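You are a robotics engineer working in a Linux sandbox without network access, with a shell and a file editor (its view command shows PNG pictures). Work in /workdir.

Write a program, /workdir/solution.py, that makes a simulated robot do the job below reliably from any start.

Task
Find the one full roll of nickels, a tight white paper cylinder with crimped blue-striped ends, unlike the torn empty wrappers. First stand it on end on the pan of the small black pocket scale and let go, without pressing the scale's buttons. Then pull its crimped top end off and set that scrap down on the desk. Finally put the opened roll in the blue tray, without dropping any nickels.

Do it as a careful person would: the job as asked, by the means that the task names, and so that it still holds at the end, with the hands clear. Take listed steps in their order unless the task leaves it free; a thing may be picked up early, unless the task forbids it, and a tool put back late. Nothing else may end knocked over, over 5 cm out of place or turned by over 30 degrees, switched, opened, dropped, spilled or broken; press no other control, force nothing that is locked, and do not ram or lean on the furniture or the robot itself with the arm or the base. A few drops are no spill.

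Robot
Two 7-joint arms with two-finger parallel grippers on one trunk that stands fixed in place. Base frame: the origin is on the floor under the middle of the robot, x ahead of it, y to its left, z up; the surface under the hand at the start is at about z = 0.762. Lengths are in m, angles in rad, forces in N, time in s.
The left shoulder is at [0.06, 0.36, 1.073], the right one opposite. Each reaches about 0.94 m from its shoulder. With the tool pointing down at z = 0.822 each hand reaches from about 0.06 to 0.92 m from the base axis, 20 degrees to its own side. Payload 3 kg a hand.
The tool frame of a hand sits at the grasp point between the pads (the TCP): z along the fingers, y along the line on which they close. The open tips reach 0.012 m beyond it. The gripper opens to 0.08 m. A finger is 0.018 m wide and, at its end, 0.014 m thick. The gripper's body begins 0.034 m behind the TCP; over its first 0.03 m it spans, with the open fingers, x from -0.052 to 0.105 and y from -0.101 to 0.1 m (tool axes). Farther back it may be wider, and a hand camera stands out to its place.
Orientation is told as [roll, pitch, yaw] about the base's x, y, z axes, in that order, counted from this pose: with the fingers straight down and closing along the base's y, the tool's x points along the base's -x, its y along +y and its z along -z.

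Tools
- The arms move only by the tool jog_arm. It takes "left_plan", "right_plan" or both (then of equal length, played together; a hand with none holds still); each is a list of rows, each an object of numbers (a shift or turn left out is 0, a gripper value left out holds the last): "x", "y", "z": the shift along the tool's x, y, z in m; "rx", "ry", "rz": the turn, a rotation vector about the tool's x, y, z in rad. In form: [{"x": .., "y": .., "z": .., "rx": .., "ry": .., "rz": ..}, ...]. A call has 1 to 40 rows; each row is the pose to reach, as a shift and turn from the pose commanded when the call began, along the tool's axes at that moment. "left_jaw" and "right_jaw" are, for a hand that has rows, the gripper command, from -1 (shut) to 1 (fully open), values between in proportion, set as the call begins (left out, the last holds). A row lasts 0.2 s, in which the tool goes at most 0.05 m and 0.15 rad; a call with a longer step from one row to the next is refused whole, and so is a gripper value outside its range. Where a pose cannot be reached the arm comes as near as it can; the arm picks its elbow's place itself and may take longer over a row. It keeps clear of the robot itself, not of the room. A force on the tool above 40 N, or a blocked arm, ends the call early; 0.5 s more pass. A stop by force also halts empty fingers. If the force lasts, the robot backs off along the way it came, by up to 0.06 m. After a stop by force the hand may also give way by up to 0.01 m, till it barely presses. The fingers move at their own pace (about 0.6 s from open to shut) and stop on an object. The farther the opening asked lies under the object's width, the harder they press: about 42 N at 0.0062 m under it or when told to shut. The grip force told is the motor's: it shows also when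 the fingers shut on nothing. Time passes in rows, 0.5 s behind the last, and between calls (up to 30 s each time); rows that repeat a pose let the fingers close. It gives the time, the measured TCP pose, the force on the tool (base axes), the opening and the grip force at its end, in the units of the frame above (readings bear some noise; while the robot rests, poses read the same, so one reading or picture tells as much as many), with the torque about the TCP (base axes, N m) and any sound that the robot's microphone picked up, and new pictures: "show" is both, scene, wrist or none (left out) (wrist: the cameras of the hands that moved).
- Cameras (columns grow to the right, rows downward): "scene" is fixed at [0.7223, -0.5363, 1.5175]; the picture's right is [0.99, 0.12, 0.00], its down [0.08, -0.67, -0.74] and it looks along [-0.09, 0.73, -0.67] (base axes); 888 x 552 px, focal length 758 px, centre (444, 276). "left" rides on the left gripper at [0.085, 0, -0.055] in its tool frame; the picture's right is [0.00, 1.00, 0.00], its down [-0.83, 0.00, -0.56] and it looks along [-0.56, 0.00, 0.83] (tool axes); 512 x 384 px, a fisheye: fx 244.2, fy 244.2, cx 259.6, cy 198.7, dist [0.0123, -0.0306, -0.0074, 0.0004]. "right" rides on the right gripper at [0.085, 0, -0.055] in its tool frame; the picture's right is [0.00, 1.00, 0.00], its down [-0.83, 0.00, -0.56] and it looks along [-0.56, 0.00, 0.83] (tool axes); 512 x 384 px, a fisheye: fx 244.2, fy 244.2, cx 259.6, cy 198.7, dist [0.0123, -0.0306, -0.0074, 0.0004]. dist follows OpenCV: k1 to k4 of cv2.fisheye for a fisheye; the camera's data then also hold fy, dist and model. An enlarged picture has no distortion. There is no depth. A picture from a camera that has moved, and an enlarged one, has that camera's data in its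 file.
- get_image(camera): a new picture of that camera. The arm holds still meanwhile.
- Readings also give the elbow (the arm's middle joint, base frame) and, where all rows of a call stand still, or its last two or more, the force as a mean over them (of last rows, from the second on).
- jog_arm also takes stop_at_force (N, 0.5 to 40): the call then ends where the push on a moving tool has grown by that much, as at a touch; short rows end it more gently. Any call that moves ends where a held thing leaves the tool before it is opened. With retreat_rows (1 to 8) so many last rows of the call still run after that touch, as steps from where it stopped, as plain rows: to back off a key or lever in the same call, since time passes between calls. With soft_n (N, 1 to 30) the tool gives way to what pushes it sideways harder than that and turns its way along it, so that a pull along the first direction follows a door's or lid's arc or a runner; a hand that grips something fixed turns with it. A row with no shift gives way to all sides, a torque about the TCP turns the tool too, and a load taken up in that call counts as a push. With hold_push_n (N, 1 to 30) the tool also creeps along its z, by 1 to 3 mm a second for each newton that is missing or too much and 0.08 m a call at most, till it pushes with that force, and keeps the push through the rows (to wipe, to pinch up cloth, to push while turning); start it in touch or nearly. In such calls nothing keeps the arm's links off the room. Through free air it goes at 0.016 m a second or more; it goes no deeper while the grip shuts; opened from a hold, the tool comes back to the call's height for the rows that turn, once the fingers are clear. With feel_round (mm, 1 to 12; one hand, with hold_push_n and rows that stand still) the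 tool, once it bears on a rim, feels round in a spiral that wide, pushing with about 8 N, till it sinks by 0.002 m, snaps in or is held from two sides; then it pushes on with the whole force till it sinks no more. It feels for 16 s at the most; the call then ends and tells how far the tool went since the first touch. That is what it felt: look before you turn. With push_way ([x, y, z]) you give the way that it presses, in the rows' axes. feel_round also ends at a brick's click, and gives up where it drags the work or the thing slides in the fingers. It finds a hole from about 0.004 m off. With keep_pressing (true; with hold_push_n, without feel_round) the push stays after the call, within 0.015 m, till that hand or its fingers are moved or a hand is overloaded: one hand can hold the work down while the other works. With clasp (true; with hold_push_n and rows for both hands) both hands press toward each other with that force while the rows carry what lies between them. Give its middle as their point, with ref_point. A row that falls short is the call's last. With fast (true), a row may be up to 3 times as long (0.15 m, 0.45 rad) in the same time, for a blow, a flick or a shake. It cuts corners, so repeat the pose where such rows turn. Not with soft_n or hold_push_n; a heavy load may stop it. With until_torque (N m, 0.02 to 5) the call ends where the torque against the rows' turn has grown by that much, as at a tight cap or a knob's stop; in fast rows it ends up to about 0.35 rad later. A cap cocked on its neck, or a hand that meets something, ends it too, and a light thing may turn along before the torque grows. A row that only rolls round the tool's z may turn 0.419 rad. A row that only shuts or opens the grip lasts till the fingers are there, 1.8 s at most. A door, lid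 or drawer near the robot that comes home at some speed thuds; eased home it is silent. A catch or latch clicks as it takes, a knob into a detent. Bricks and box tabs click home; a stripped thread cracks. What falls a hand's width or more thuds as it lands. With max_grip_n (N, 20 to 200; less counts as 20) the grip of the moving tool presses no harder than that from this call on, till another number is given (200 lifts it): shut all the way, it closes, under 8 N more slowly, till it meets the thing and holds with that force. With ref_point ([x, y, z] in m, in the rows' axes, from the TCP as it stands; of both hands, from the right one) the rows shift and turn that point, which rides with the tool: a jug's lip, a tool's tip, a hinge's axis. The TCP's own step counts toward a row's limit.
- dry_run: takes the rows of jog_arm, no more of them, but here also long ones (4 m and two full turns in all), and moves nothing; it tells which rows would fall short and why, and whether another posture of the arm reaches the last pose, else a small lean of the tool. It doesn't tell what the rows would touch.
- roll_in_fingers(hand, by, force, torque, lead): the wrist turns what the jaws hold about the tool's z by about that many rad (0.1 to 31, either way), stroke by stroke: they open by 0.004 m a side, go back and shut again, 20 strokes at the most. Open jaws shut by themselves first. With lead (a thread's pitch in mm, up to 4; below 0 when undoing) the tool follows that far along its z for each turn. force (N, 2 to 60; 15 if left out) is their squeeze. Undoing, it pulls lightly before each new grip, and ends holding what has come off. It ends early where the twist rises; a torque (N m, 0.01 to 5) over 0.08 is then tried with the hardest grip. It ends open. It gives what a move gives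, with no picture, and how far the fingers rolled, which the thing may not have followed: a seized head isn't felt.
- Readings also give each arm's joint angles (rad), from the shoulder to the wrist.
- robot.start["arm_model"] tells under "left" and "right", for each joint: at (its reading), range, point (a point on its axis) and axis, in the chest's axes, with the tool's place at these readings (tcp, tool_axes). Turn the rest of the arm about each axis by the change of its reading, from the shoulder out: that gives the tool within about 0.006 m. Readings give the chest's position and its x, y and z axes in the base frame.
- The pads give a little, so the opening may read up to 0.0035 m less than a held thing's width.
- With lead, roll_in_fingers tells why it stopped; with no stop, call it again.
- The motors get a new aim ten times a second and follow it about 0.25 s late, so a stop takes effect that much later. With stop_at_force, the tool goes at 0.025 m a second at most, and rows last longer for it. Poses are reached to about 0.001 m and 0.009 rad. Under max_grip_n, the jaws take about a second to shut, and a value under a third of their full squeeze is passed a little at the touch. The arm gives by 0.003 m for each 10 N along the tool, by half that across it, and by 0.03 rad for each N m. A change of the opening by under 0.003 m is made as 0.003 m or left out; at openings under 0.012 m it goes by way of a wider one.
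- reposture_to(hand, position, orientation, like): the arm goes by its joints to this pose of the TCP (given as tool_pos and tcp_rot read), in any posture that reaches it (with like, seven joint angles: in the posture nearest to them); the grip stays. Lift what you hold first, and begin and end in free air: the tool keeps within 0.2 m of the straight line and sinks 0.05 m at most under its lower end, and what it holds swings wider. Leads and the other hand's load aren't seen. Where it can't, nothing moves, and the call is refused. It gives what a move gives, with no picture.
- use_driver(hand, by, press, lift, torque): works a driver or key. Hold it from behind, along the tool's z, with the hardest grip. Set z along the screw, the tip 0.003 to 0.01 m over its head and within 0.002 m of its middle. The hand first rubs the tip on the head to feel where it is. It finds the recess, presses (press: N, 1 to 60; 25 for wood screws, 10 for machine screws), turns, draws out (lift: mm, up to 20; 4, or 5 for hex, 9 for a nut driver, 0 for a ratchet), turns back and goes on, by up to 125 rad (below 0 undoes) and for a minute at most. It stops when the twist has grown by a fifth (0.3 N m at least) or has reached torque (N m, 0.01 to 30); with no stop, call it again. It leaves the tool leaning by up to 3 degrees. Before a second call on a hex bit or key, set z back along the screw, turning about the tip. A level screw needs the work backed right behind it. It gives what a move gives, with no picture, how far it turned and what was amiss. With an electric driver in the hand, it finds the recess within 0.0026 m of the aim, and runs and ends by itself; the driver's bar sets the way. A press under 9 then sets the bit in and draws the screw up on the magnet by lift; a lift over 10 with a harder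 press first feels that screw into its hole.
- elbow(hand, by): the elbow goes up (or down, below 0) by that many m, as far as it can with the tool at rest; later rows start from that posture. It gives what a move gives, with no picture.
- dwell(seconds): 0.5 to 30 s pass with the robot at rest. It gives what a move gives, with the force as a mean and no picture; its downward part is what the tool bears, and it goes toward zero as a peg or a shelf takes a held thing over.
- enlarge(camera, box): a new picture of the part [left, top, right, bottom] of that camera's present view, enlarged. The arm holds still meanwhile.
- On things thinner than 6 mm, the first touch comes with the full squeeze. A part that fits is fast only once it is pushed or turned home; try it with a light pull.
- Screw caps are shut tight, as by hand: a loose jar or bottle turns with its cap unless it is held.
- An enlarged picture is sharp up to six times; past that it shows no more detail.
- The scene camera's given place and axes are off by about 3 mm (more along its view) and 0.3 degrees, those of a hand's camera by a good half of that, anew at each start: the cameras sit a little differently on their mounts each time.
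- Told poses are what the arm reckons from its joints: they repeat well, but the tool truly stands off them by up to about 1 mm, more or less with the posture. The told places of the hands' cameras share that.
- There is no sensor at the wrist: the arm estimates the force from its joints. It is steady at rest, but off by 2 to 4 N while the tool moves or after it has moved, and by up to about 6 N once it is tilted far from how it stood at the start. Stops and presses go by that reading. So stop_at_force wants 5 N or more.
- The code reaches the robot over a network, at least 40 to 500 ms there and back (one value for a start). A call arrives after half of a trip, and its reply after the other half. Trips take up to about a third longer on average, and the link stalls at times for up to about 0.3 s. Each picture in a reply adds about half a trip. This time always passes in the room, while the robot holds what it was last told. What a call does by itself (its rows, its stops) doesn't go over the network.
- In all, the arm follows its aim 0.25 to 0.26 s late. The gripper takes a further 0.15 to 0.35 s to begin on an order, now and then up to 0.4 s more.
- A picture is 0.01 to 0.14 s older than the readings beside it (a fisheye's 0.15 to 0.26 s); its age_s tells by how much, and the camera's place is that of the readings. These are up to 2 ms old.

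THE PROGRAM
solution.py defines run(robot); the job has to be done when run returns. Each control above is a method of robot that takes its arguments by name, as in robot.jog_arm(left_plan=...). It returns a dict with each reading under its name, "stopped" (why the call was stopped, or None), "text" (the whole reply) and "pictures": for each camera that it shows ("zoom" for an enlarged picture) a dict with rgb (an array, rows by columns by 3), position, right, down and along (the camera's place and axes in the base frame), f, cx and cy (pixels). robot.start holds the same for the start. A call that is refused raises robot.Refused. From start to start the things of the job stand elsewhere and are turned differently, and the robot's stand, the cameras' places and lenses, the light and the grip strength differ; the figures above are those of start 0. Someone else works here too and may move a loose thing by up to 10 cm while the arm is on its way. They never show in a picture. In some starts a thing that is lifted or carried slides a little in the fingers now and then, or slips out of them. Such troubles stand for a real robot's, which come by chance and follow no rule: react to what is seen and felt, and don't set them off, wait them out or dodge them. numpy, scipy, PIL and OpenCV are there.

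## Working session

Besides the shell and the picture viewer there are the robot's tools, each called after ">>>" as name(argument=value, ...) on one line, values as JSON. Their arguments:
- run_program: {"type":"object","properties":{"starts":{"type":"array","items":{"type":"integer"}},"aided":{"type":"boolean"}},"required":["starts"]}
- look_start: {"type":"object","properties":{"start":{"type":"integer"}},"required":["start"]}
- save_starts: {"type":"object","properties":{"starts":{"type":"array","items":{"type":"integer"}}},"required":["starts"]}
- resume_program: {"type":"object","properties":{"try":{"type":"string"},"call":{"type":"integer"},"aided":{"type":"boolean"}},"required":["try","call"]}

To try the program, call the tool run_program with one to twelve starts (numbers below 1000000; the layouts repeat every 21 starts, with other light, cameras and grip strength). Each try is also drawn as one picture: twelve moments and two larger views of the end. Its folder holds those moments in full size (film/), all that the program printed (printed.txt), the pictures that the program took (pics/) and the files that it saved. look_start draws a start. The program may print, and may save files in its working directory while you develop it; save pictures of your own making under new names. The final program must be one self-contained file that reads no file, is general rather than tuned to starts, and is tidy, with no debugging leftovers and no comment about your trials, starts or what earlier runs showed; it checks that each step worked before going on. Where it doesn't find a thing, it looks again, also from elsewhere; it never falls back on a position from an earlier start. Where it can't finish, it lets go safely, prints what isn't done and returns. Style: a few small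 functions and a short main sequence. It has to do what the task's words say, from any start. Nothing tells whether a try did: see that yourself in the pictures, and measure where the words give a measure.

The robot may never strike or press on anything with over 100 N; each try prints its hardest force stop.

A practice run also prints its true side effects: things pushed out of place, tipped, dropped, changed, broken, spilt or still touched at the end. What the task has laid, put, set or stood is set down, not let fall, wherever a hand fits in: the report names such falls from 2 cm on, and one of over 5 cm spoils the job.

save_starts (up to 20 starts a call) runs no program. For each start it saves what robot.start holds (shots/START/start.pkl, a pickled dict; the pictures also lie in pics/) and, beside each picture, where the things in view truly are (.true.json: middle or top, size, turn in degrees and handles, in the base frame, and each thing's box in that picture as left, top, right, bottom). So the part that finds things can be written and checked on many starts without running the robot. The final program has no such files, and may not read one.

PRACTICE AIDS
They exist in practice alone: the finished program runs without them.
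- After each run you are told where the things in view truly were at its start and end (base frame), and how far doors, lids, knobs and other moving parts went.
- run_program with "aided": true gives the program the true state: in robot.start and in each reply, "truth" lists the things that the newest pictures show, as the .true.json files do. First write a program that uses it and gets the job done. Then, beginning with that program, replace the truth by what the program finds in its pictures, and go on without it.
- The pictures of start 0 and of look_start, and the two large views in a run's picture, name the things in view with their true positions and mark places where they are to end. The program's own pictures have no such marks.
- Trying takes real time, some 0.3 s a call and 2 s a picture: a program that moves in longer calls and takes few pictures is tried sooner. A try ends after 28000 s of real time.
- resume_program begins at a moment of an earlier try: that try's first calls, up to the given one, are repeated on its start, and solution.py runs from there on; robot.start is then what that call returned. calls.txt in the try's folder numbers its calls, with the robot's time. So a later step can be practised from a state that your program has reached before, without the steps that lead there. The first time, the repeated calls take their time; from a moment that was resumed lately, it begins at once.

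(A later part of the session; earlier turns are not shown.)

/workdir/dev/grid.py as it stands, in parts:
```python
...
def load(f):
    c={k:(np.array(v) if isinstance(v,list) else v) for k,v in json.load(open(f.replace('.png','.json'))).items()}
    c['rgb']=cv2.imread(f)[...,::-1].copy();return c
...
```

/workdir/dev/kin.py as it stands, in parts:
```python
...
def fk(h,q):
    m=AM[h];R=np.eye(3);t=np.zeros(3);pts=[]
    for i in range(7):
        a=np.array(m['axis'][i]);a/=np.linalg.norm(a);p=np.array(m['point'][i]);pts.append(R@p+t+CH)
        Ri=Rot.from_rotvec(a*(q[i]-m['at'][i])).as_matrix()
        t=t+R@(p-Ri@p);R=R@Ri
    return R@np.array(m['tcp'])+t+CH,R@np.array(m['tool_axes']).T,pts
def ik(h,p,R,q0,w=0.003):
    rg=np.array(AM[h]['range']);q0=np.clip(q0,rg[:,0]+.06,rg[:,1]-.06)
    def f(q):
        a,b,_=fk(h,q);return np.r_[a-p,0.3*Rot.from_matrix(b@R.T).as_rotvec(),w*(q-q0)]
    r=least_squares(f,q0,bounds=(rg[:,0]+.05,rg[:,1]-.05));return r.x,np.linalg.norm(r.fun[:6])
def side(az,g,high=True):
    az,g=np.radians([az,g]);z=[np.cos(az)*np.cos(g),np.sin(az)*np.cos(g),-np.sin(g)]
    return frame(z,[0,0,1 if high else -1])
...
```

```bash
cd /workdir && cut -c1-210 runs/015_start15/out.txt | sed -n '1,200p' | awk '{gsub(/stand_on_scale/,"SS");gsub(/pull_end_off/,"PE");gsub(/hover_over_tray/,"HT");print}' | head -95
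```

```text
1 1.4 SS.find left [0.5001, 0.2993, 1.0402] gap 0.0801 0.0 F [0.8, -1.9, 2.1] [0.8, 0.3, 0.5]  
2    pic SS.find.spot_scale left [('nickel ', [0.873, -0.057, 0.803], 5), ('coin tr', [0.553, -0.07, 0.776], 0), ('scale p', [0.75, 0.17, 0.78], None)]
      -> fit_flat [0.7455 0.171  0.0117]
3 3.1 SS.find right [0.5005, -0.1797, 1.0403] gap 0.0801 0.1 F [0.7, -1.4, 0.3] [-0.1, 0.5, 1.2]  
4    pic SS.find.spot_tray right [('nickel ', [0.873, -0.057, 0.803], 5), ('coin tr', [0.553, -0.07, 0.776], 0), ('scale p', [0.75, 0.17, 0.78], None)]
      -> fit_flat [ 0.548  -0.0721  3.2135]
5 4.3 SS.hold_roll.find right [0.5005, -0.1797, 1.04] gap 0.0801 0.1 F [0.8, -1.4, 0.2] [0.3, 0.7, 1.4]  
6    pic SS.hold_roll.find.spot_roll right [('nickel ', [0.873, -0.057, 0.803], 5), ('coin tr', [0.553, -0.07, 0.776], 0), ('scale p', [0.75, 0.17, 0.78], None)]
7    pic SS.hold_roll.find.spot_roll right [('nickel ', [0.873, -0.057, 0.803], 5), ('coin tr', [0.553, -0.07, 0.776], 0), ('scale p', [0.75, 0.17, 0.78], None)]
      -> fit_roll [ 0.8717 -0.059   0.8028  0.064  -0.0364  0.9973]
8 7.9 SS.hold_roll.reach_round right [0.7903, -0.0899, 0.9146] gap 0.0601 0.1 F [0.2, -0.8, 2.2] [1.5, -2.2, 1.1]  
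9    pic SS.hold_roll.reach_round right [('nickel ', [0.873, -0.057, 0.803], 5), ('crimped', [0.875, -0.058, 0.836], 5), ('coin tr', [0.553, -0.07, 0.776], 0), ('scale p', [0.75, 0.17, 0.78], None)]
      -> fit_roll [ 0.8718 -0.0568  0.8044  0.064  -0.0367  0.9973]
10 9.2 SS.hold_roll.reach_round right [0.8308, -0.0727, 0.8646] gap 0.0601 0.0 F [1.4, -2.0, 2.0] [0.3, -0.3, -1.2]  
11    pic SS.hold_roll.reach_round right [('nickel ', [0.873, -0.057, 0.803], 5), ('crimped', [0.875, -0.058, 0.836], 5), ('coin tr', [0.553, -0.07, 0.776], 0), ('scale p', [0.75, 0.17, 0.78], None)
      -> fit_roll [ 0.8718 -0.0585  0.8046  0.0701 -0.0347  0.9969]
12 10.9 SS.hold_roll.reach_round right [0.8673, -0.0614, 0.8188] gap 0.0601 0.0 F [0.6, -2.3, 1.8] [-0.8, 0.4, 1.3]  
13    pic SS.hold_roll.reach_round right [('nickel ', [0.873, -0.057, 0.803], 5), ('crimped', [0.875, -0.058, 0.836], 5), ('coin tr', [0.553, -0.07, 0.776], 0), ('scale p', [0.75, 0.17, 0.78], None)
      -> fit_roll [ 0.8704 -0.0594  0.8045  0.0814 -0.0286  0.9963]
14 13.5 SS.hold_roll.jaws right [0.8674, -0.0613, 0.8188] gap 0.0231 30.7 F [0.6, -2.3, 1.9] [-0.8, 1.1, 1.8]  
15 14.9 SS.hold_roll right [0.8668, -0.061, 0.8521] gap 0.0231 31.1 F [0.6, -2.2, 1.9] [2.3, 1.0, -1.9]  
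16    pic SS.hold_roll.check_grip right [('nickel ', [0.873, -0.058, 0.836], 4), ('crimped', [0.875, -0.058, 0.87], 4), ('coin tr', [0.553, -0.07, 0.776], 0), ('scale p', [0.75, 0.17, 0.78], None)]
      -> fit_roll [ 0.8704 -0.0616  0.8374  0.0913  0.0335  0.9953]
17 18.8 SS.hover right [0.7421, 0.1674, 0.8641] gap 0.0231 31.4 F [1.1, -2.1, 2.5] [1.4, -0.8, -3.4]  
18    pic SS.hover.check_grip right [('nickel ', [0.748, 0.173, 0.849], 1), ('crimped', [0.748, 0.173, 0.882], 1), ('coin tr', [0.553, -0.07, 0.776], 0), ('scale p', [0.75, 0.17, 0.779], None)]
      -> fit_roll [0.7459 0.169  0.8492 0.0291 0.0318 0.9991]
19    pic SS.hover.scale_again.spot_scale right [('nickel ', [0.747, 0.173, 0.848], 1), ('crimped', [0.748, 0.173, 0.882], 1), ('coin tr', [0.553, -0.07, 0.776], 0), ('scale p', [0.75, 0.17, 0.779],
      -> fit_flat [ 0.7481  0.1647 -0.029 ]
20 20.7 SS.stand_down.touch_down right [0.7438, 0.1616, 0.8394] gap 0.0231 31.4 F [1.0, -2.1, 2.5] [0.0, 0.4, -0.7]  
21 23.6 SS.stand_down.touch_down right [0.7439, 0.1616, 0.8324] gap 0.0231 31.3 F [1.0, -1.9, 2.5] [1.0, 0.1, 0.9] stopped in row 12 (right hand): the force on the tool changed by as much as was ask
22 26.0 SS.stand_down.release.jaws right [0.7439, 0.1616, 0.8319] gap 0.0561 0.1 F [1.0, -1.8, 2.5] [2.0, 0.5, -0.6]  
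23 27.8 SS.stand_down.release right [0.7108, 0.1366, 0.8753] gap 0.0561 0.0 F [1.3, -1.7, 2.1] [0.0, -0.6, -3.7]  
24    pic SS.stand_down right [('nickel ', [0.75, 0.167, 0.818], 0), ('crimped', [0.75, 0.167, 0.851], 0), ('coin tr', [0.553, -0.07, 0.776], 0), ('scale p', [0.75, 0.17, 0.777], None)]
      -> fit_roll [0.749  0.1624 0.8171 0.0058 0.005  1.    ]
25    pic SS.scale_again.spot_scale right [('nickel ', [0.75, 0.167, 0.818], 0), ('crimped', [0.75, 0.167, 0.851], 0), ('coin tr', [0.553, -0.07, 0.776], 0), ('scale p', [0.75, 0.17, 0.777], None)]
      -> fit_flat [ 0.7469  0.1618 -0.0528]
26 29.5 PE.hold_roll.reach_round right [0.6681, 0.1025, 0.9116] gap 0.0601 0.0 F [0.2, -1.7, 3.2] [1.7, 0.9, -0.7]  
27    pic PE.hold_roll.reach_round right [('nickel ', [0.75, 0.167, 0.818], 0), ('crimped', [0.75, 0.167, 0.851], 0), ('coin tr', [0.553, -0.07, 0.776], 0), ('scale p', [0.75, 0.17, 0.777], None)]
      -> fit_roll [0.7485 0.1626 0.8183 0.0025 0.0056 1.    ]
28 30.8 PE.hold_roll.reach_round right [0.7084, 0.1321, 0.8655] gap 0.0601 0.0 F [0.3, -1.2, 2.6] [0.6, -0.2, 0.0]  
29    pic PE.hold_roll.reach_round right [('nickel ', [0.75, 0.167, 0.818], 0), ('crimped', [0.75, 0.167, 0.851], 0), ('coin tr', [0.553, -0.07, 0.776], 0), ('scale p', [0.75, 0.17, 0.777], None)]
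      -> fit_roll [0.7491 0.1628 0.8196 0.016  0.0148 0.9998]
30 32.6 PE.hold_roll.reach_round right [0.7443, 0.1579, 0.8253] gap 0.0601 0.0 F [0.3, -1.1, 2.4] [1.3, 0.7, -1.1]  
31    pic PE.hold_roll.reach_round right [('nickel ', [0.75, 0.167, 0.818], 0), ('crimped', [0.75, 0.167, 0.851], 0), ('coin tr', [0.553, -0.07, 0.776], 0), ('scale p', [0.75, 0.17, 0.777], None)]
      -> fit_roll [0.7494 0.1641 0.8166 0.0586 0.0628 0.9963]
32 35.3 PE.hold_roll.jaws right [0.7445, 0.1586, 0.8253] gap 0.0231 30.7 F [0.2, -1.1, 2.4] [0.3, 0.7, -1.5]  
33 36.5 PE.hold_roll right [0.7446, 0.1588, 0.8598] gap 0.0231 30.5 F [0.2, -1.2, 2.6] [0.2, 1.1, -2.4]  
34    pic PE.hold_roll.check_grip right [('nickel ', [0.751, 0.164, 0.852], 0), ('crimped', [0.751, 0.164, 0.886], 0), ('coin tr', [0.553, -0.07, 0.776], 0), ('scale p', [0.75, 0.17, 0.779], None)]
      -> fit_roll [ 0.7489  0.1602  0.8528 -0.0005  0.0013  1.    ]
35 40.9 PE.HT.hover right [0.5466, -0.0774, 0.8482] gap 0.0231 31.3 F [2.3, -1.2, 2.6] [2.0, -0.2, -5.0]  
36    pic PE.HT.hover.check_grip right [('nickel ', [0.547, -0.07, 0.84], 0), ('crimped', [0.547, -0.07, 0.873], 0), ('coin tr', [0.553, -0.07, 0.776], 0), ('scale p', [0.75, 0.17, 0.78],
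      -> fit_roll [ 0.549  -0.0703  0.8398  0.0081  0.0964  0.9953]
37 45.4 PE.HT.hover.tray_again left [0.545, 0.0658, 0.9697] gap 0.0801 0.2 F [1.1, 0.7, -1.1] [0.6, -0.4, -3.8]  
38    pic PE.HT.hover.tray_again.spot_tray left [('nickel ', [0.547, -0.07, 0.84], 0), ('crimped', [0.547, -0.069, 0.873], 0), ('coin tr', [0.553, -0.07, 0.776], 0), ('scale p', [0.75, 0.
      -> fit_flat [ 0.5544 -0.0614 -3.0654]
39 47.0 PE.pinch_top left [0.5448, -0.0046, 0.91] gap 0.048 0.1 F [1.7, 0.4, -1.6] [1.3, -1.2, -4.0]  
40    pic PE.pinch_top left [('nickel ', [0.547, -0.069, 0.84], 0), ('crimped', [0.547, -0.069, 0.873], 0), ('coin tr', [0.553, -0.07, 0.776], 0), ('scale p', [0.75, 0.17, 0.779], None)]
      -> fit_roll [ 0.5484 -0.0694  0.8385 -0.0054 -0.0157  0.9999]
41    pic PE.pinch_top right [('nickel ', [0.547, -0.07, 0.84], 0), ('crimped', [0.547, -0.069, 0.873], 0), ('coin tr', [0.553, -0.07, 0.776], 0), ('scale p', [0.75, 0.17, 0.779], None)]
      -> fit_roll [ 0.549  -0.0738  0.8411 -0.0054 -0.0157  0.9999]
42 48.8 PE.pinch_top left [0.5442, -0.0356, 0.8794] gap 0.048 0.1 F [1.2, 0.0, -0.2] [1.1, -0.8, -4.2]  
43 50.6 PE.pinch_top left [0.5447, -0.0663, 0.8796] gap 0.048 0.1 F [0.4, 0.4, -1.7] [1.1, -0.8, -4.0]  
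44 53.2 PE.pinch_top.jaws left [0.5458, -0.0659, 0.8796] gap 0.0229 30.9 F [3.9, -1.2, -2.0] [-2.6, -0.4, -3.6]  
45 57.8 PE left [0.545, -0.0653, 0.8883] gap 0.0227 31.2 F [1.1, -0.1, -1.9] [-1.0, -1.7, -4.2] stopped in row 20 (left hand): the force on the tool changed by as much as was asked; the commanded pose
46 59.0 PE left [0.5454, -0.0665, 0.8862] gap 0.0227 31.1 F [1.1, 0.6, 1.2] [-1.2, -2.4, -3.2] stopped in row 2 (left hand): the force on the tool changed by as much as was asked; the commanded pose n
47 61.1 PE.release.jaws left [0.545, -0.0666, 0.8862] gap 0.0557 0.0 F [0.8, 0.2, 1.0] [0.3, -1.1, -2.1]  
48 62.9 PE.release left [0.5452, -0.0234, 0.9274] gap 0.0557 0.1 F [1.5, -2.9, -2.1] [0.5, -1.2, -2.1]  
SETBACK the end did not come off
49 63.7 PE.HT.hover right [0.552, -0.0663, 0.858] gap 0.0231 30.6 F [1.1, -2.4, -1.6] [-0.3, -1.5, -4.0]  
50    pic PE.HT.hover.check_grip right [('nickel ', [0.553, -0.058, 0.849], 1), ('crimped', [0.552, -0.058, 0.883], 1), ('coin tr', [0.553, -0.07, 0.776], 0), ('scale p', [0.75, 0.17, 0.7
      -> fit_roll [ 0.5547 -0.0581  0.8492 -0.0041  0.0955  0.9954]
SETBACK the way is blocked or out of reach
51 64.8 PE.HT.hover right [0.5545, -0.0662, 0.8499] gap 0.0231 30.9 F [1.1, -2.1, -1.4] [0.9, -1.9, -1.5]  
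52    pic PE.HT.hover.check_grip right [('nickel ', [0.555, -0.059, 0.841], 1), ('crimped', [0.555, -0.058, 0.875], 2), ('coin tr', [0.553, -0.07, 0.776], 0), ('scale p', [0.75, 0.17, 0.7
      -> fit_roll [ 0.557  -0.0584  0.8414  0.0106  0.0894  0.9959]
53 66.5 PE.HT.hover.tray_again left [0.5539, 0.0792, 0.9717] gap 0.0557 0.1 F [2.1, -2.6, 0.0] [1.0, -2.3, -2.8]  
54    pic PE.HT.hover.tray_again.spot_tray left [('nickel ', [0.555, -0.058, 0.841], 1), ('crimped', [0.555, -0.058, 0.875], 2), ('coin tr', [0.553, -0.07, 0.776], 0), ('scale p', [0.75, 
      -> fit_flat [ 0.552  -0.0585 -3.0848]
55 68.3 PE.pinch_top left [0.5543, 0.0085, 0.9106] gap 0.0477 0.1 F [0.7, -0.9, 1.1] [0.7, -2.4, -3.3]  
56    pic PE.pinch_top left [('nickel ', [0.555, -0.058, 0.841], 1), ('crimped', [0.555, -0.058, 0.875], 2), ('coin tr', [0.553, -0.07, 0.776], 0), ('scale p', [0.75, 0.17, 0.779], None)]
      -> fit_roll [ 0.5563 -0.0583  0.8401 -0.0062 -0.0024  1.    ]
57    pic PE.pinch_top right [('nickel ', [0.555, -0.059, 0.841], 1), ('crimped', [0.555, -0.058, 0.875], 2), ('coin tr', [0.553, -0.07, 0.776], 0), ('scale p', [0.75, 0.17, 0.779], None)]
      -> fit_roll [ 0.5567 -0.0627  0.842  -0.0062 -0.0024  1.    ]
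58 70.2 PE.pinch_top left [0.5544, -0.0255, 0.8817] gap 0.0477 0.0 F [1.2, 0.2, -0.4] [0.4, -2.6, -3.6]  
59 72.0 PE.pinch_top left [0.5542, -0.0556, 0.8818] gap 0.0477 0.1 F [1.0, 1.4, 0.1] [0.6, -2.6, -3.7]  
60 74.2 PE.pinch_top.jaws left [0.5545, -0.0555, 0.8819] gap 0.0227 30.9 F [2.0, 1.4, 0.3] [-0.7, -2.8, -3.7]  
61 78.3 PE left [0.5548, -0.056, 0.893] gap 0.0224 31.1 F [-0.6, 0.8, 4.5] [3.3, -3.8, -9.2] stopped in row 18 (left hand): the force on the tool changed by as much as was asked; the commanded pose no
62 79.5 PE left [0.5544, -0.0554, 0.891] gap 0.0222 31.3 F [2.0, 1.6, -0.2] [1.9, -2.1, -4.6] stopped in row 3 (left hand): the force on the tool changed by as much as was asked; the commanded pose no
63 81.7 PE.release.jaws left [0.5546, -0.0556, 0.8903] gap 0.0563 0.0 F [2.1, -0.5, -0.4] [1.3, -1.5, -3.9]  
64 83.3 PE.release left [0.5542, -0.0116, 0.9308] gap 0.0563 0.1 F [-0.3, -1.4, -2.5] [1.0, -1.6, -4.0]  
SETBACK the end did not come off
65 84.1 PE.HT.hover right [0.5518, -0.0634, 0.8529] gap 0.0231 31.0 F [-0.3, -1.3, -2.4] [2.1, -2.2, -3.2]  
66    pic PE.HT.hover.check_grip right [('nickel ', [0.552, -0.056, 0.845], 1), ('crimped', [0.552, -0.055, 0.883], 1), ('coin tr', [0.553, -0.07, 0.776], 0), ('scale p', [0.75, 0.17, 0.7
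      -> fit_roll [ 0.5541 -0.0554  0.8444  0.0033  0.1141  0.9935]
67 85.8 PE.HT.hover.tray_again left [0.5517, 0.0795, 0.9745] gap 0.0563 0.1 F [1.1, -1.1, -0.7] [2.2, -2.1, -2.8]  
```

```bash
cd /workdir && grep -m1 '^45 ' runs/015_start15/out.txt | cut -c100-; grep -m1 '^21 ' runs/015_start15/out.txt | cut -c130-; cut -c1-170 runs/015_start15/out.txt | awk '{gsub(/stand_on_scale/,"SS");gsub(/pull_end_off/,"PE");gsub(/hover_over_tray/,"HT");print}' | tail -n +98 | head -24; cat dev/kin.py; python3 -c "
import pickle;s=pickle.load(open('shots/0/start.pkl','rb'));m=s['arm_model']['right'];print(m.keys() if hasattr(m,'keys') else type(m));print([j['range'] for j in m['joints']])"
```

```text
 -4.2] stopped in row 20 (left hand): the force on the tool changed by as much as was asked; the commanded pose now lies on the row's line, as far along as the tool got 
opped in row 12 (right hand): the force on the tool changed by as much as was asked; the commanded pose now lies on the row's line, as far along as the tool got 
69 87.6 PE.pinch_top left [0.5519, 0.0101, 0.9149] gap 0.0484 0.1 F [-0.2, -0.7, -1.4] [2.1, -1.8, -3.2]  
70    pic PE.pinch_top left [('nickel ', [0.552, -0.056, 0.845], 1), ('crimped', [0.552, -0.055, 0.883], 1), ('coin tr', [0.553, -0.07, 0.776], 0), ('scale p', 
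      -> fit_roll [ 0.5532 -0.0549  0.844  -0.0104 -0.0213  0.9997]
71    pic PE.pinch_top right [('nickel ', [0.552, -0.055, 0.845], 1), ('crimped', [0.552, -0.055, 0.883], 1), ('coin tr', [0.553, -0.07, 0.776], 0), ('scale p',
      -> fit_roll [ 0.554  -0.0583  0.8455 -0.0104 -0.0213  0.9997]
72 89.4 PE.pinch_top left [0.5518, -0.0218, 0.8853] gap 0.0484 0.1 F [1.3, 0.3, -0.4] [1.7, -1.8, -4.0]  
73 91.2 PE.pinch_top left [0.5514, -0.052, 0.8846] gap 0.0484 0.1 F [2.0, 0.2, -0.4] [1.2, -1.9, -4.1]  
74 93.8 PE.pinch_top.jaws left [0.5518, -0.0522, 0.8845] gap 0.0227 31.0 F [3.3, 0.7, -0.5] [-0.6, -1.7, -3.7]  
75 98.1 PE left [0.5518, -0.0519, 0.8924] gap 0.0227 31.2 F [1.8, -1.1, -1.8] [1.0, -3.5, -2.6] stopped in row 18 (left hand): the force on the tool changed by 
76 99.5 PE left [0.5518, -0.0518, 0.8897] gap 0.0227 31.2 F [0.9, 0.2, -0.5] [1.3, -2.4, -1.4] stopped in row 2 (left hand): the force on the tool changed by as
77 101.5 PE.release.jaws left [0.5519, -0.0518, 0.8896] gap 0.0557 0.1 F [1.3, -0.4, 0.1] [1.1, -2.2, -1.8]  
78 103.1 PE.release left [0.5513, -0.0084, 0.9307] gap 0.0557 0.0 F [1.1, -1.7, -1.8] [0.9, -2.1, -1.9]  
SETBACK the end did not come off
79 103.9 PE.HT.hover right [0.5508, -0.0632, 0.8574] gap 0.0231 30.8 F [1.0, -1.6, -1.9] [-0.2, -1.7, -2.0]  
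80    pic PE.HT.hover.check_grip right [('nickel ', [0.551, -0.056, 0.849], 1), ('crimped', [0.551, -0.055, 0.888], 2), ('coin tr', [0.553, -0.07, 
      -> fit_roll [ 0.5534 -0.0554  0.8489 -0.003   0.1114  0.9938]
SETBACK the way is blocked or out of reach
81 106.9 let_go right [0.5511, -0.063, 0.8152] gap 0.0229 30.8 F [0.8, -2.2, -1.2] [2.3, -1.4, -0.9] stopped in row 11 (right hand): the force on the tool changed by as m
82 109.1 let_go.release.jaws right [0.5511, -0.063, 0.8152] gap 0.0559 0.0 F [0.8, -2.2, -1.2] [2.2, -1.4, -1.7]  
83 110.8 let_go.release right [0.5503, -0.1057, 0.8571] gap 0.0559 0.1 F [0.9, -2.0, -1.3] [1.4, -1.2, -2.1]  
import sys; sys.path.insert(0,'dev')
from lib0 import *
from scipy.optimize import least_squares
st=pickle.load(open('shots/0/start.pkl','rb'));AM=st['arm_model'];CH=np.array([0,0,1.073])
def fk(h,q):
    m=AM[h];R=np.eye(3);t=np.zeros(3);pts=[]
    for i in range(7):
        a=np.array(m['axis'][i]);a/=np.linalg.norm(a);p=np.array(m['point'][i]);pts.append(R@p+t+CH)
        Ri=Rot.from_rotvec(a*(q[i]-m['at'][i])).as_matrix()
        t=t+R@(p-Ri@p);R=R@Ri
    return R@np.array(m['tcp'])+t+CH,R@np.array(m['tool_axes']).T,pts
def ik(h,p,R,q0,w=0.003):
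    rg=np.array(AM[h]['range']);q0=np.clip(q0,rg[:,0]+.06,rg[:,1]-.06)
    def f(q):
        a,b,_=fk(h,q);return np.r_[a-p,0.3*Rot.from_matrix(b@R.T).as_rotvec(),w*(q-q0)]
    r=least_squares(f,q0,bounds=(rg[:,0]+.05,rg[:,1]-.05));return r.x,np.linalg.norm(r.fun[:6])
def side(az,g,high=True):
    az,g=np.radians([az,g]);z=[np.cos(az)*np.cos(g),np.sin(az)*np.cos(g),-np.sin(g)]
    return frame(z,[0,0,1 if high else -1])
if __name__=='__main__':
    q=np.array([0.3,0.5,0.1,1.5,0,2.0,-2.9])
    for n,p,azs in [('roll',[0.873,-0.057,0.807],[0,20,40]),('roll far',[0.93,0.06,0.807],[0,20,40]),('pan',[0.75,0.17,0.825],[10,37,60]),('pan2',[0.75,0.22,0.825],[10,37,60]),('tray',[0.55,0.03,0.811],[20,40,60,90,120]),('tray2',[0.54,-0.2,0.811],[0,20,40,60,90,120]),('meet',[0.55,0,0.92],[45,60,90])]:
        for az in azs:
            qq,e=ik('right',np.array(p),side(az,35),q);pts=fk('right',qq)[2]
            print(n,az,qq.round(2),round(e,4),'wrist',pts[4].round(3),'elbow',pts[3].round(3))
    q=np.array(AM['left']['at'])
    for az in (-135,-120,-90,-60):
      for hi in (False,True):
        qq,e=ik('left',np.array([0.55,0,0.95]),side(az,15,hi),q+[0,0,0,0,0,0,-3*hi]);pts=fk('left',qq)[2]
        print('pull',az,hi,qq.round(2),round(e,4),'wrist',pts[4].round(3),'elbow',pts[3].round(3))
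dict_keys(['at', 'range', 'point', 'axis', 'slides', 'tcp', 'tool_axes'])Traceback (most recent call last):
  File "<string>", line 2, in <module>
    import pickle;s=pickle.load(open('shots/0/start.pkl','rb'));m=s['arm_model']['right'];print(m.keys() if hasattr(m,'keys') else type(m));print([j['range'] for j in m['joints']])
                                                                                                                                                                       ~^^^^^^^^^^
KeyError: 'joints'
```

```bash
cd /workdir && cat > /tmp/k.py <<'E'
import sys;sys.path.insert(0,'dev')
from kin import *
np.set_printoptions(precision=2)
print(AM['right']['range'])
for g in(43,40):
  for p in[(0.55,0.0),(0.53,-0.2),(0.585,0.03),(0.45,-0.1),(0.45,-0.28),(0.45,0.1),(0.55,0.13),(0.55,-0.3),(0.66,0)]:
    q,e=ik('right',np.r_[p,0.82],side(90,g,False),np.array([-0.731,1.199,1.161,2.196,-0.84,0.265,-0.768]));pts=fk('right',q)[2]
    q2,e2=ik('left',np.r_[p,0.88],side(-90,43,False),np.array([0.716,0.34,-0.209,2.149,1.415,0.761,-2.192]))
    print(g,p,q,round(e,4),'elbow',pts[3],q2,round(e2,4))
for g in (50,43,40):
  for p in[(0.75,0.22),(0.80,0.24),(0.83,0.27),(0.68,0.27),(0.95,0),(0.9,0.09)]:
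    az=np.degrees(np.arctan2(p[1]+0.36,p[0]-0.06));q,e=ik('right',np.r_[p,0.83],side(az,g,False),np.array([0.3,0.8,0.3,1.3,0,1.0,0]));print(g,p,q,round(e,4))
E
python3 /tmp/k.py
```

```text
[[-2.86234, 2.86234], [-1.72788, 1.72788], [-2.86234, 2.86234], [0.10472, 3.03687], [-2.86234, 2.86234], [-0.57596, 3.12414], [-3.64774, 2.07694]]
43 (0.55, 0.0) [-0.65  1.25  1.05  2.14 -0.88  0.2  -0.79] 0.0 elbow [ 0.35 -0.49  1.13] [ 0.71  0.42 -0.19  2.12  1.49  0.75 -2.26] 0.0
43 (0.53, -0.2) [-1.26  1.29  1.13  2.39 -0.83  0.45 -1.14] 0.0 elbow [ 0.23 -0.64  1.13] [ 0.91  0.67 -0.09  1.73  1.48  0.56 -1.97] 0.0
43 (0.585, 0.03) [-0.56  1.32  1.07  1.98 -0.84  0.27 -0.81] 0.0 elbow [ 0.37 -0.47  1.11] [ 0.65  0.46 -0.23  2.06  1.42  0.82 -2.25] 0.0
43 (0.45, -0.1) [-0.97  1.1   1.    2.55 -0.99  0.06 -0.82] 0.0 elbow [ 0.29 -0.57  1.18] [ 0.89  0.38 -0.07  2.18  1.71  0.55 -2.28] 0.0
43 (0.45, -0.28) [-1.63  1.22  1.13  2.63 -0.84  0.53 -1.3 ] 0.0001 elbow [ 0.12 -0.67  1.15] [ 1.06  0.7  -0.04  1.67  1.53  0.4  -1.9 ] 0.0
43 (0.45, 0.1) [-0.21  0.99  0.84  2.24 -0.67 -0.18 -0.64] 0.0001 elbow [ 0.36 -0.36  1.2 ] [ 0.68  0.13 -0.25  2.54  1.53  0.75 -2.47] 0.0
43 (0.55, 0.13) [-0.27  1.27  0.99  1.87 -0.85  0.15 -0.63] 0.0 elbow [ 0.38 -0.38  1.12] [ 0.57  0.32 -0.31  2.28  1.37  0.9  -2.39] 0.0
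43 (0.55, -0.3) [-1.45  1.32  1.18  2.32 -0.73  0.67 -1.35] 0.0 elbow [ 0.17 -0.66  1.12] [ 1.01  0.92 -0.15  1.32  1.33  0.57 -1.67] 0.0001
43 (0.66, 0) [-0.57  1.42  1.14  1.77 -0.76  0.46 -0.98] 0.0 elbow [ 0.37 -0.47  1.09] [ 0.62  0.65 -0.23  1.75  1.34  0.88 -2.11] 0.0
40 (0.55, 0.0) [-0.68  1.31  1.06  2.14 -0.88  0.19 -0.83] 0.0 elbow [ 0.35 -0.5   1.12] [ 0.71  0.42 -0.19  2.12  1.49  0.75 -2.26] 0.0
40 (0.53, -0.2) [-1.29  1.34  1.14  2.39 -0.82  0.46 -1.18] 0.0 elbow [ 0.22 -0.64  1.11] [ 0.91  0.67 -0.09  1.73  1.48  0.56 -1.97] 0.0
40 (0.585, 0.03) [-0.58  1.37  1.09  1.98 -0.84  0.25 -0.85] 0.0 elbow [ 0.37 -0.47  1.1 ] [ 0.65  0.46 -0.23  2.06  1.42  0.82 -2.25] 0.0
40 (0.45, -0.1) [-1.01  1.16  1.    2.55 -0.99  0.07 -0.86] 0.0 elbow [ 0.28 -0.58  1.16] [ 0.89  0.38 -0.07  2.18  1.71  0.55 -2.28] 0.0
40 (0.45, -0.28) [-1.65  1.27  1.13  2.62 -0.81  0.55 -1.35] 0.0001 elbow [ 0.11 -0.68  1.13] [ 1.06  0.7  -0.04  1.67  1.53  0.4  -1.9 ] 0.0
40 (0.45, 0.1) [-0.24  1.04  0.86  2.25 -0.67 -0.21 -0.68] 0.0001 elbow [ 0.37 -0.37  1.19] [ 0.68  0.13 -0.25  2.54  1.53  0.75 -2.47] 0.0
40 (0.55, 0.13) [-0.29  1.31  1.01  1.88 -0.84  0.12 -0.68] 0.0 elbow [ 0.38 -0.39  1.11] [ 0.57  0.32 -0.31  2.28  1.37  0.9  -2.39] 0.0
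40 (0.55, -0.3) [-1.47  1.37  1.18  2.31 -0.71  0.69 -1.38] 0.0001 elbow [ 0.17 -0.67  1.11] [ 1.01  0.92 -0.15  1.32  1.33  0.57 -1.67] 0.0001
40 (0.66, 0) [-0.6   1.47  1.17  1.77 -0.75  0.45 -1.03] 0.0 elbow [ 0.37 -0.48  1.07] [ 0.62  0.65 -0.23  1.75  1.34  0.88 -2.11] 0.0
50 (0.75, 0.22) [ 0.65  1.39  0.11  0.69 -0.17  0.36  0.07] 0.0001
50 (0.8, 0.24) [ 0.68  1.51  0.01  0.47 -0.01  0.44  0.  ] 0.045
50 (0.83, 0.27) [ 0.68  1.5   0.    0.47 -0.    0.42  0.  ] 0.0858
50 (0.68, 0.27) [ 0.73  1.25  0.09  0.96 -0.19  0.24  0.11] 0.0001
50 (0.95, 0) [ 0.38  1.51  0.    0.47 -0.01  0.44  0.  ] 0.0521
50 (0.9, 0.09) [ 0.49  1.51  0.01  0.47 -0.01  0.44  0.  ] 0.0453
43 (0.75, 0.22) [ 0.66  1.37  0.06  0.79 -0.14  0.16  0.08] 0.0001
43 (0.8, 0.24) [ 0.68  1.54  0.01  0.47 -0.01  0.3   0.  ] 0.0401
43 (0.83, 0.27) [ 0.68  1.53  0.    0.47 -0.    0.3   0.  ] 0.0812
43 (0.68, 0.27) [ 0.76  1.26  0.03  1.01 -0.12  0.05  0.09] 0.0001
43 (0.95, 0) [ 0.38  1.54  0.    0.47 -0.    0.3   0.  ] 0.0473
43 (0.9, 0.09) [ 0.49  1.54  0.    0.47 -0.01  0.3   0.  ] 0.0404
40 (0.75, 0.22) [ 0.67  1.38  0.04  0.81 -0.12  0.08  0.08] 0.0001
40 (0.8, 0.24) [ 0.68  1.55  0.    0.47 -0.01  0.24  0.  ] 0.0391
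40 (0.83, 0.27) [ 0.69  1.54  0.    0.47 -0.    0.25  0.  ] 0.0802
40 (0.68, 0.27) [ 0.78  1.27  0.01  1.02 -0.08 -0.02  0.07] 0.0001
40 (0.95, 0) [ 0.38  1.55  0.    0.47 -0.    0.24  0.  ] 0.0463
40 (0.9, 0.09) [ 0.49  1.55  0.    0.47 -0.01  0.24  0.  ] 0.0394
```

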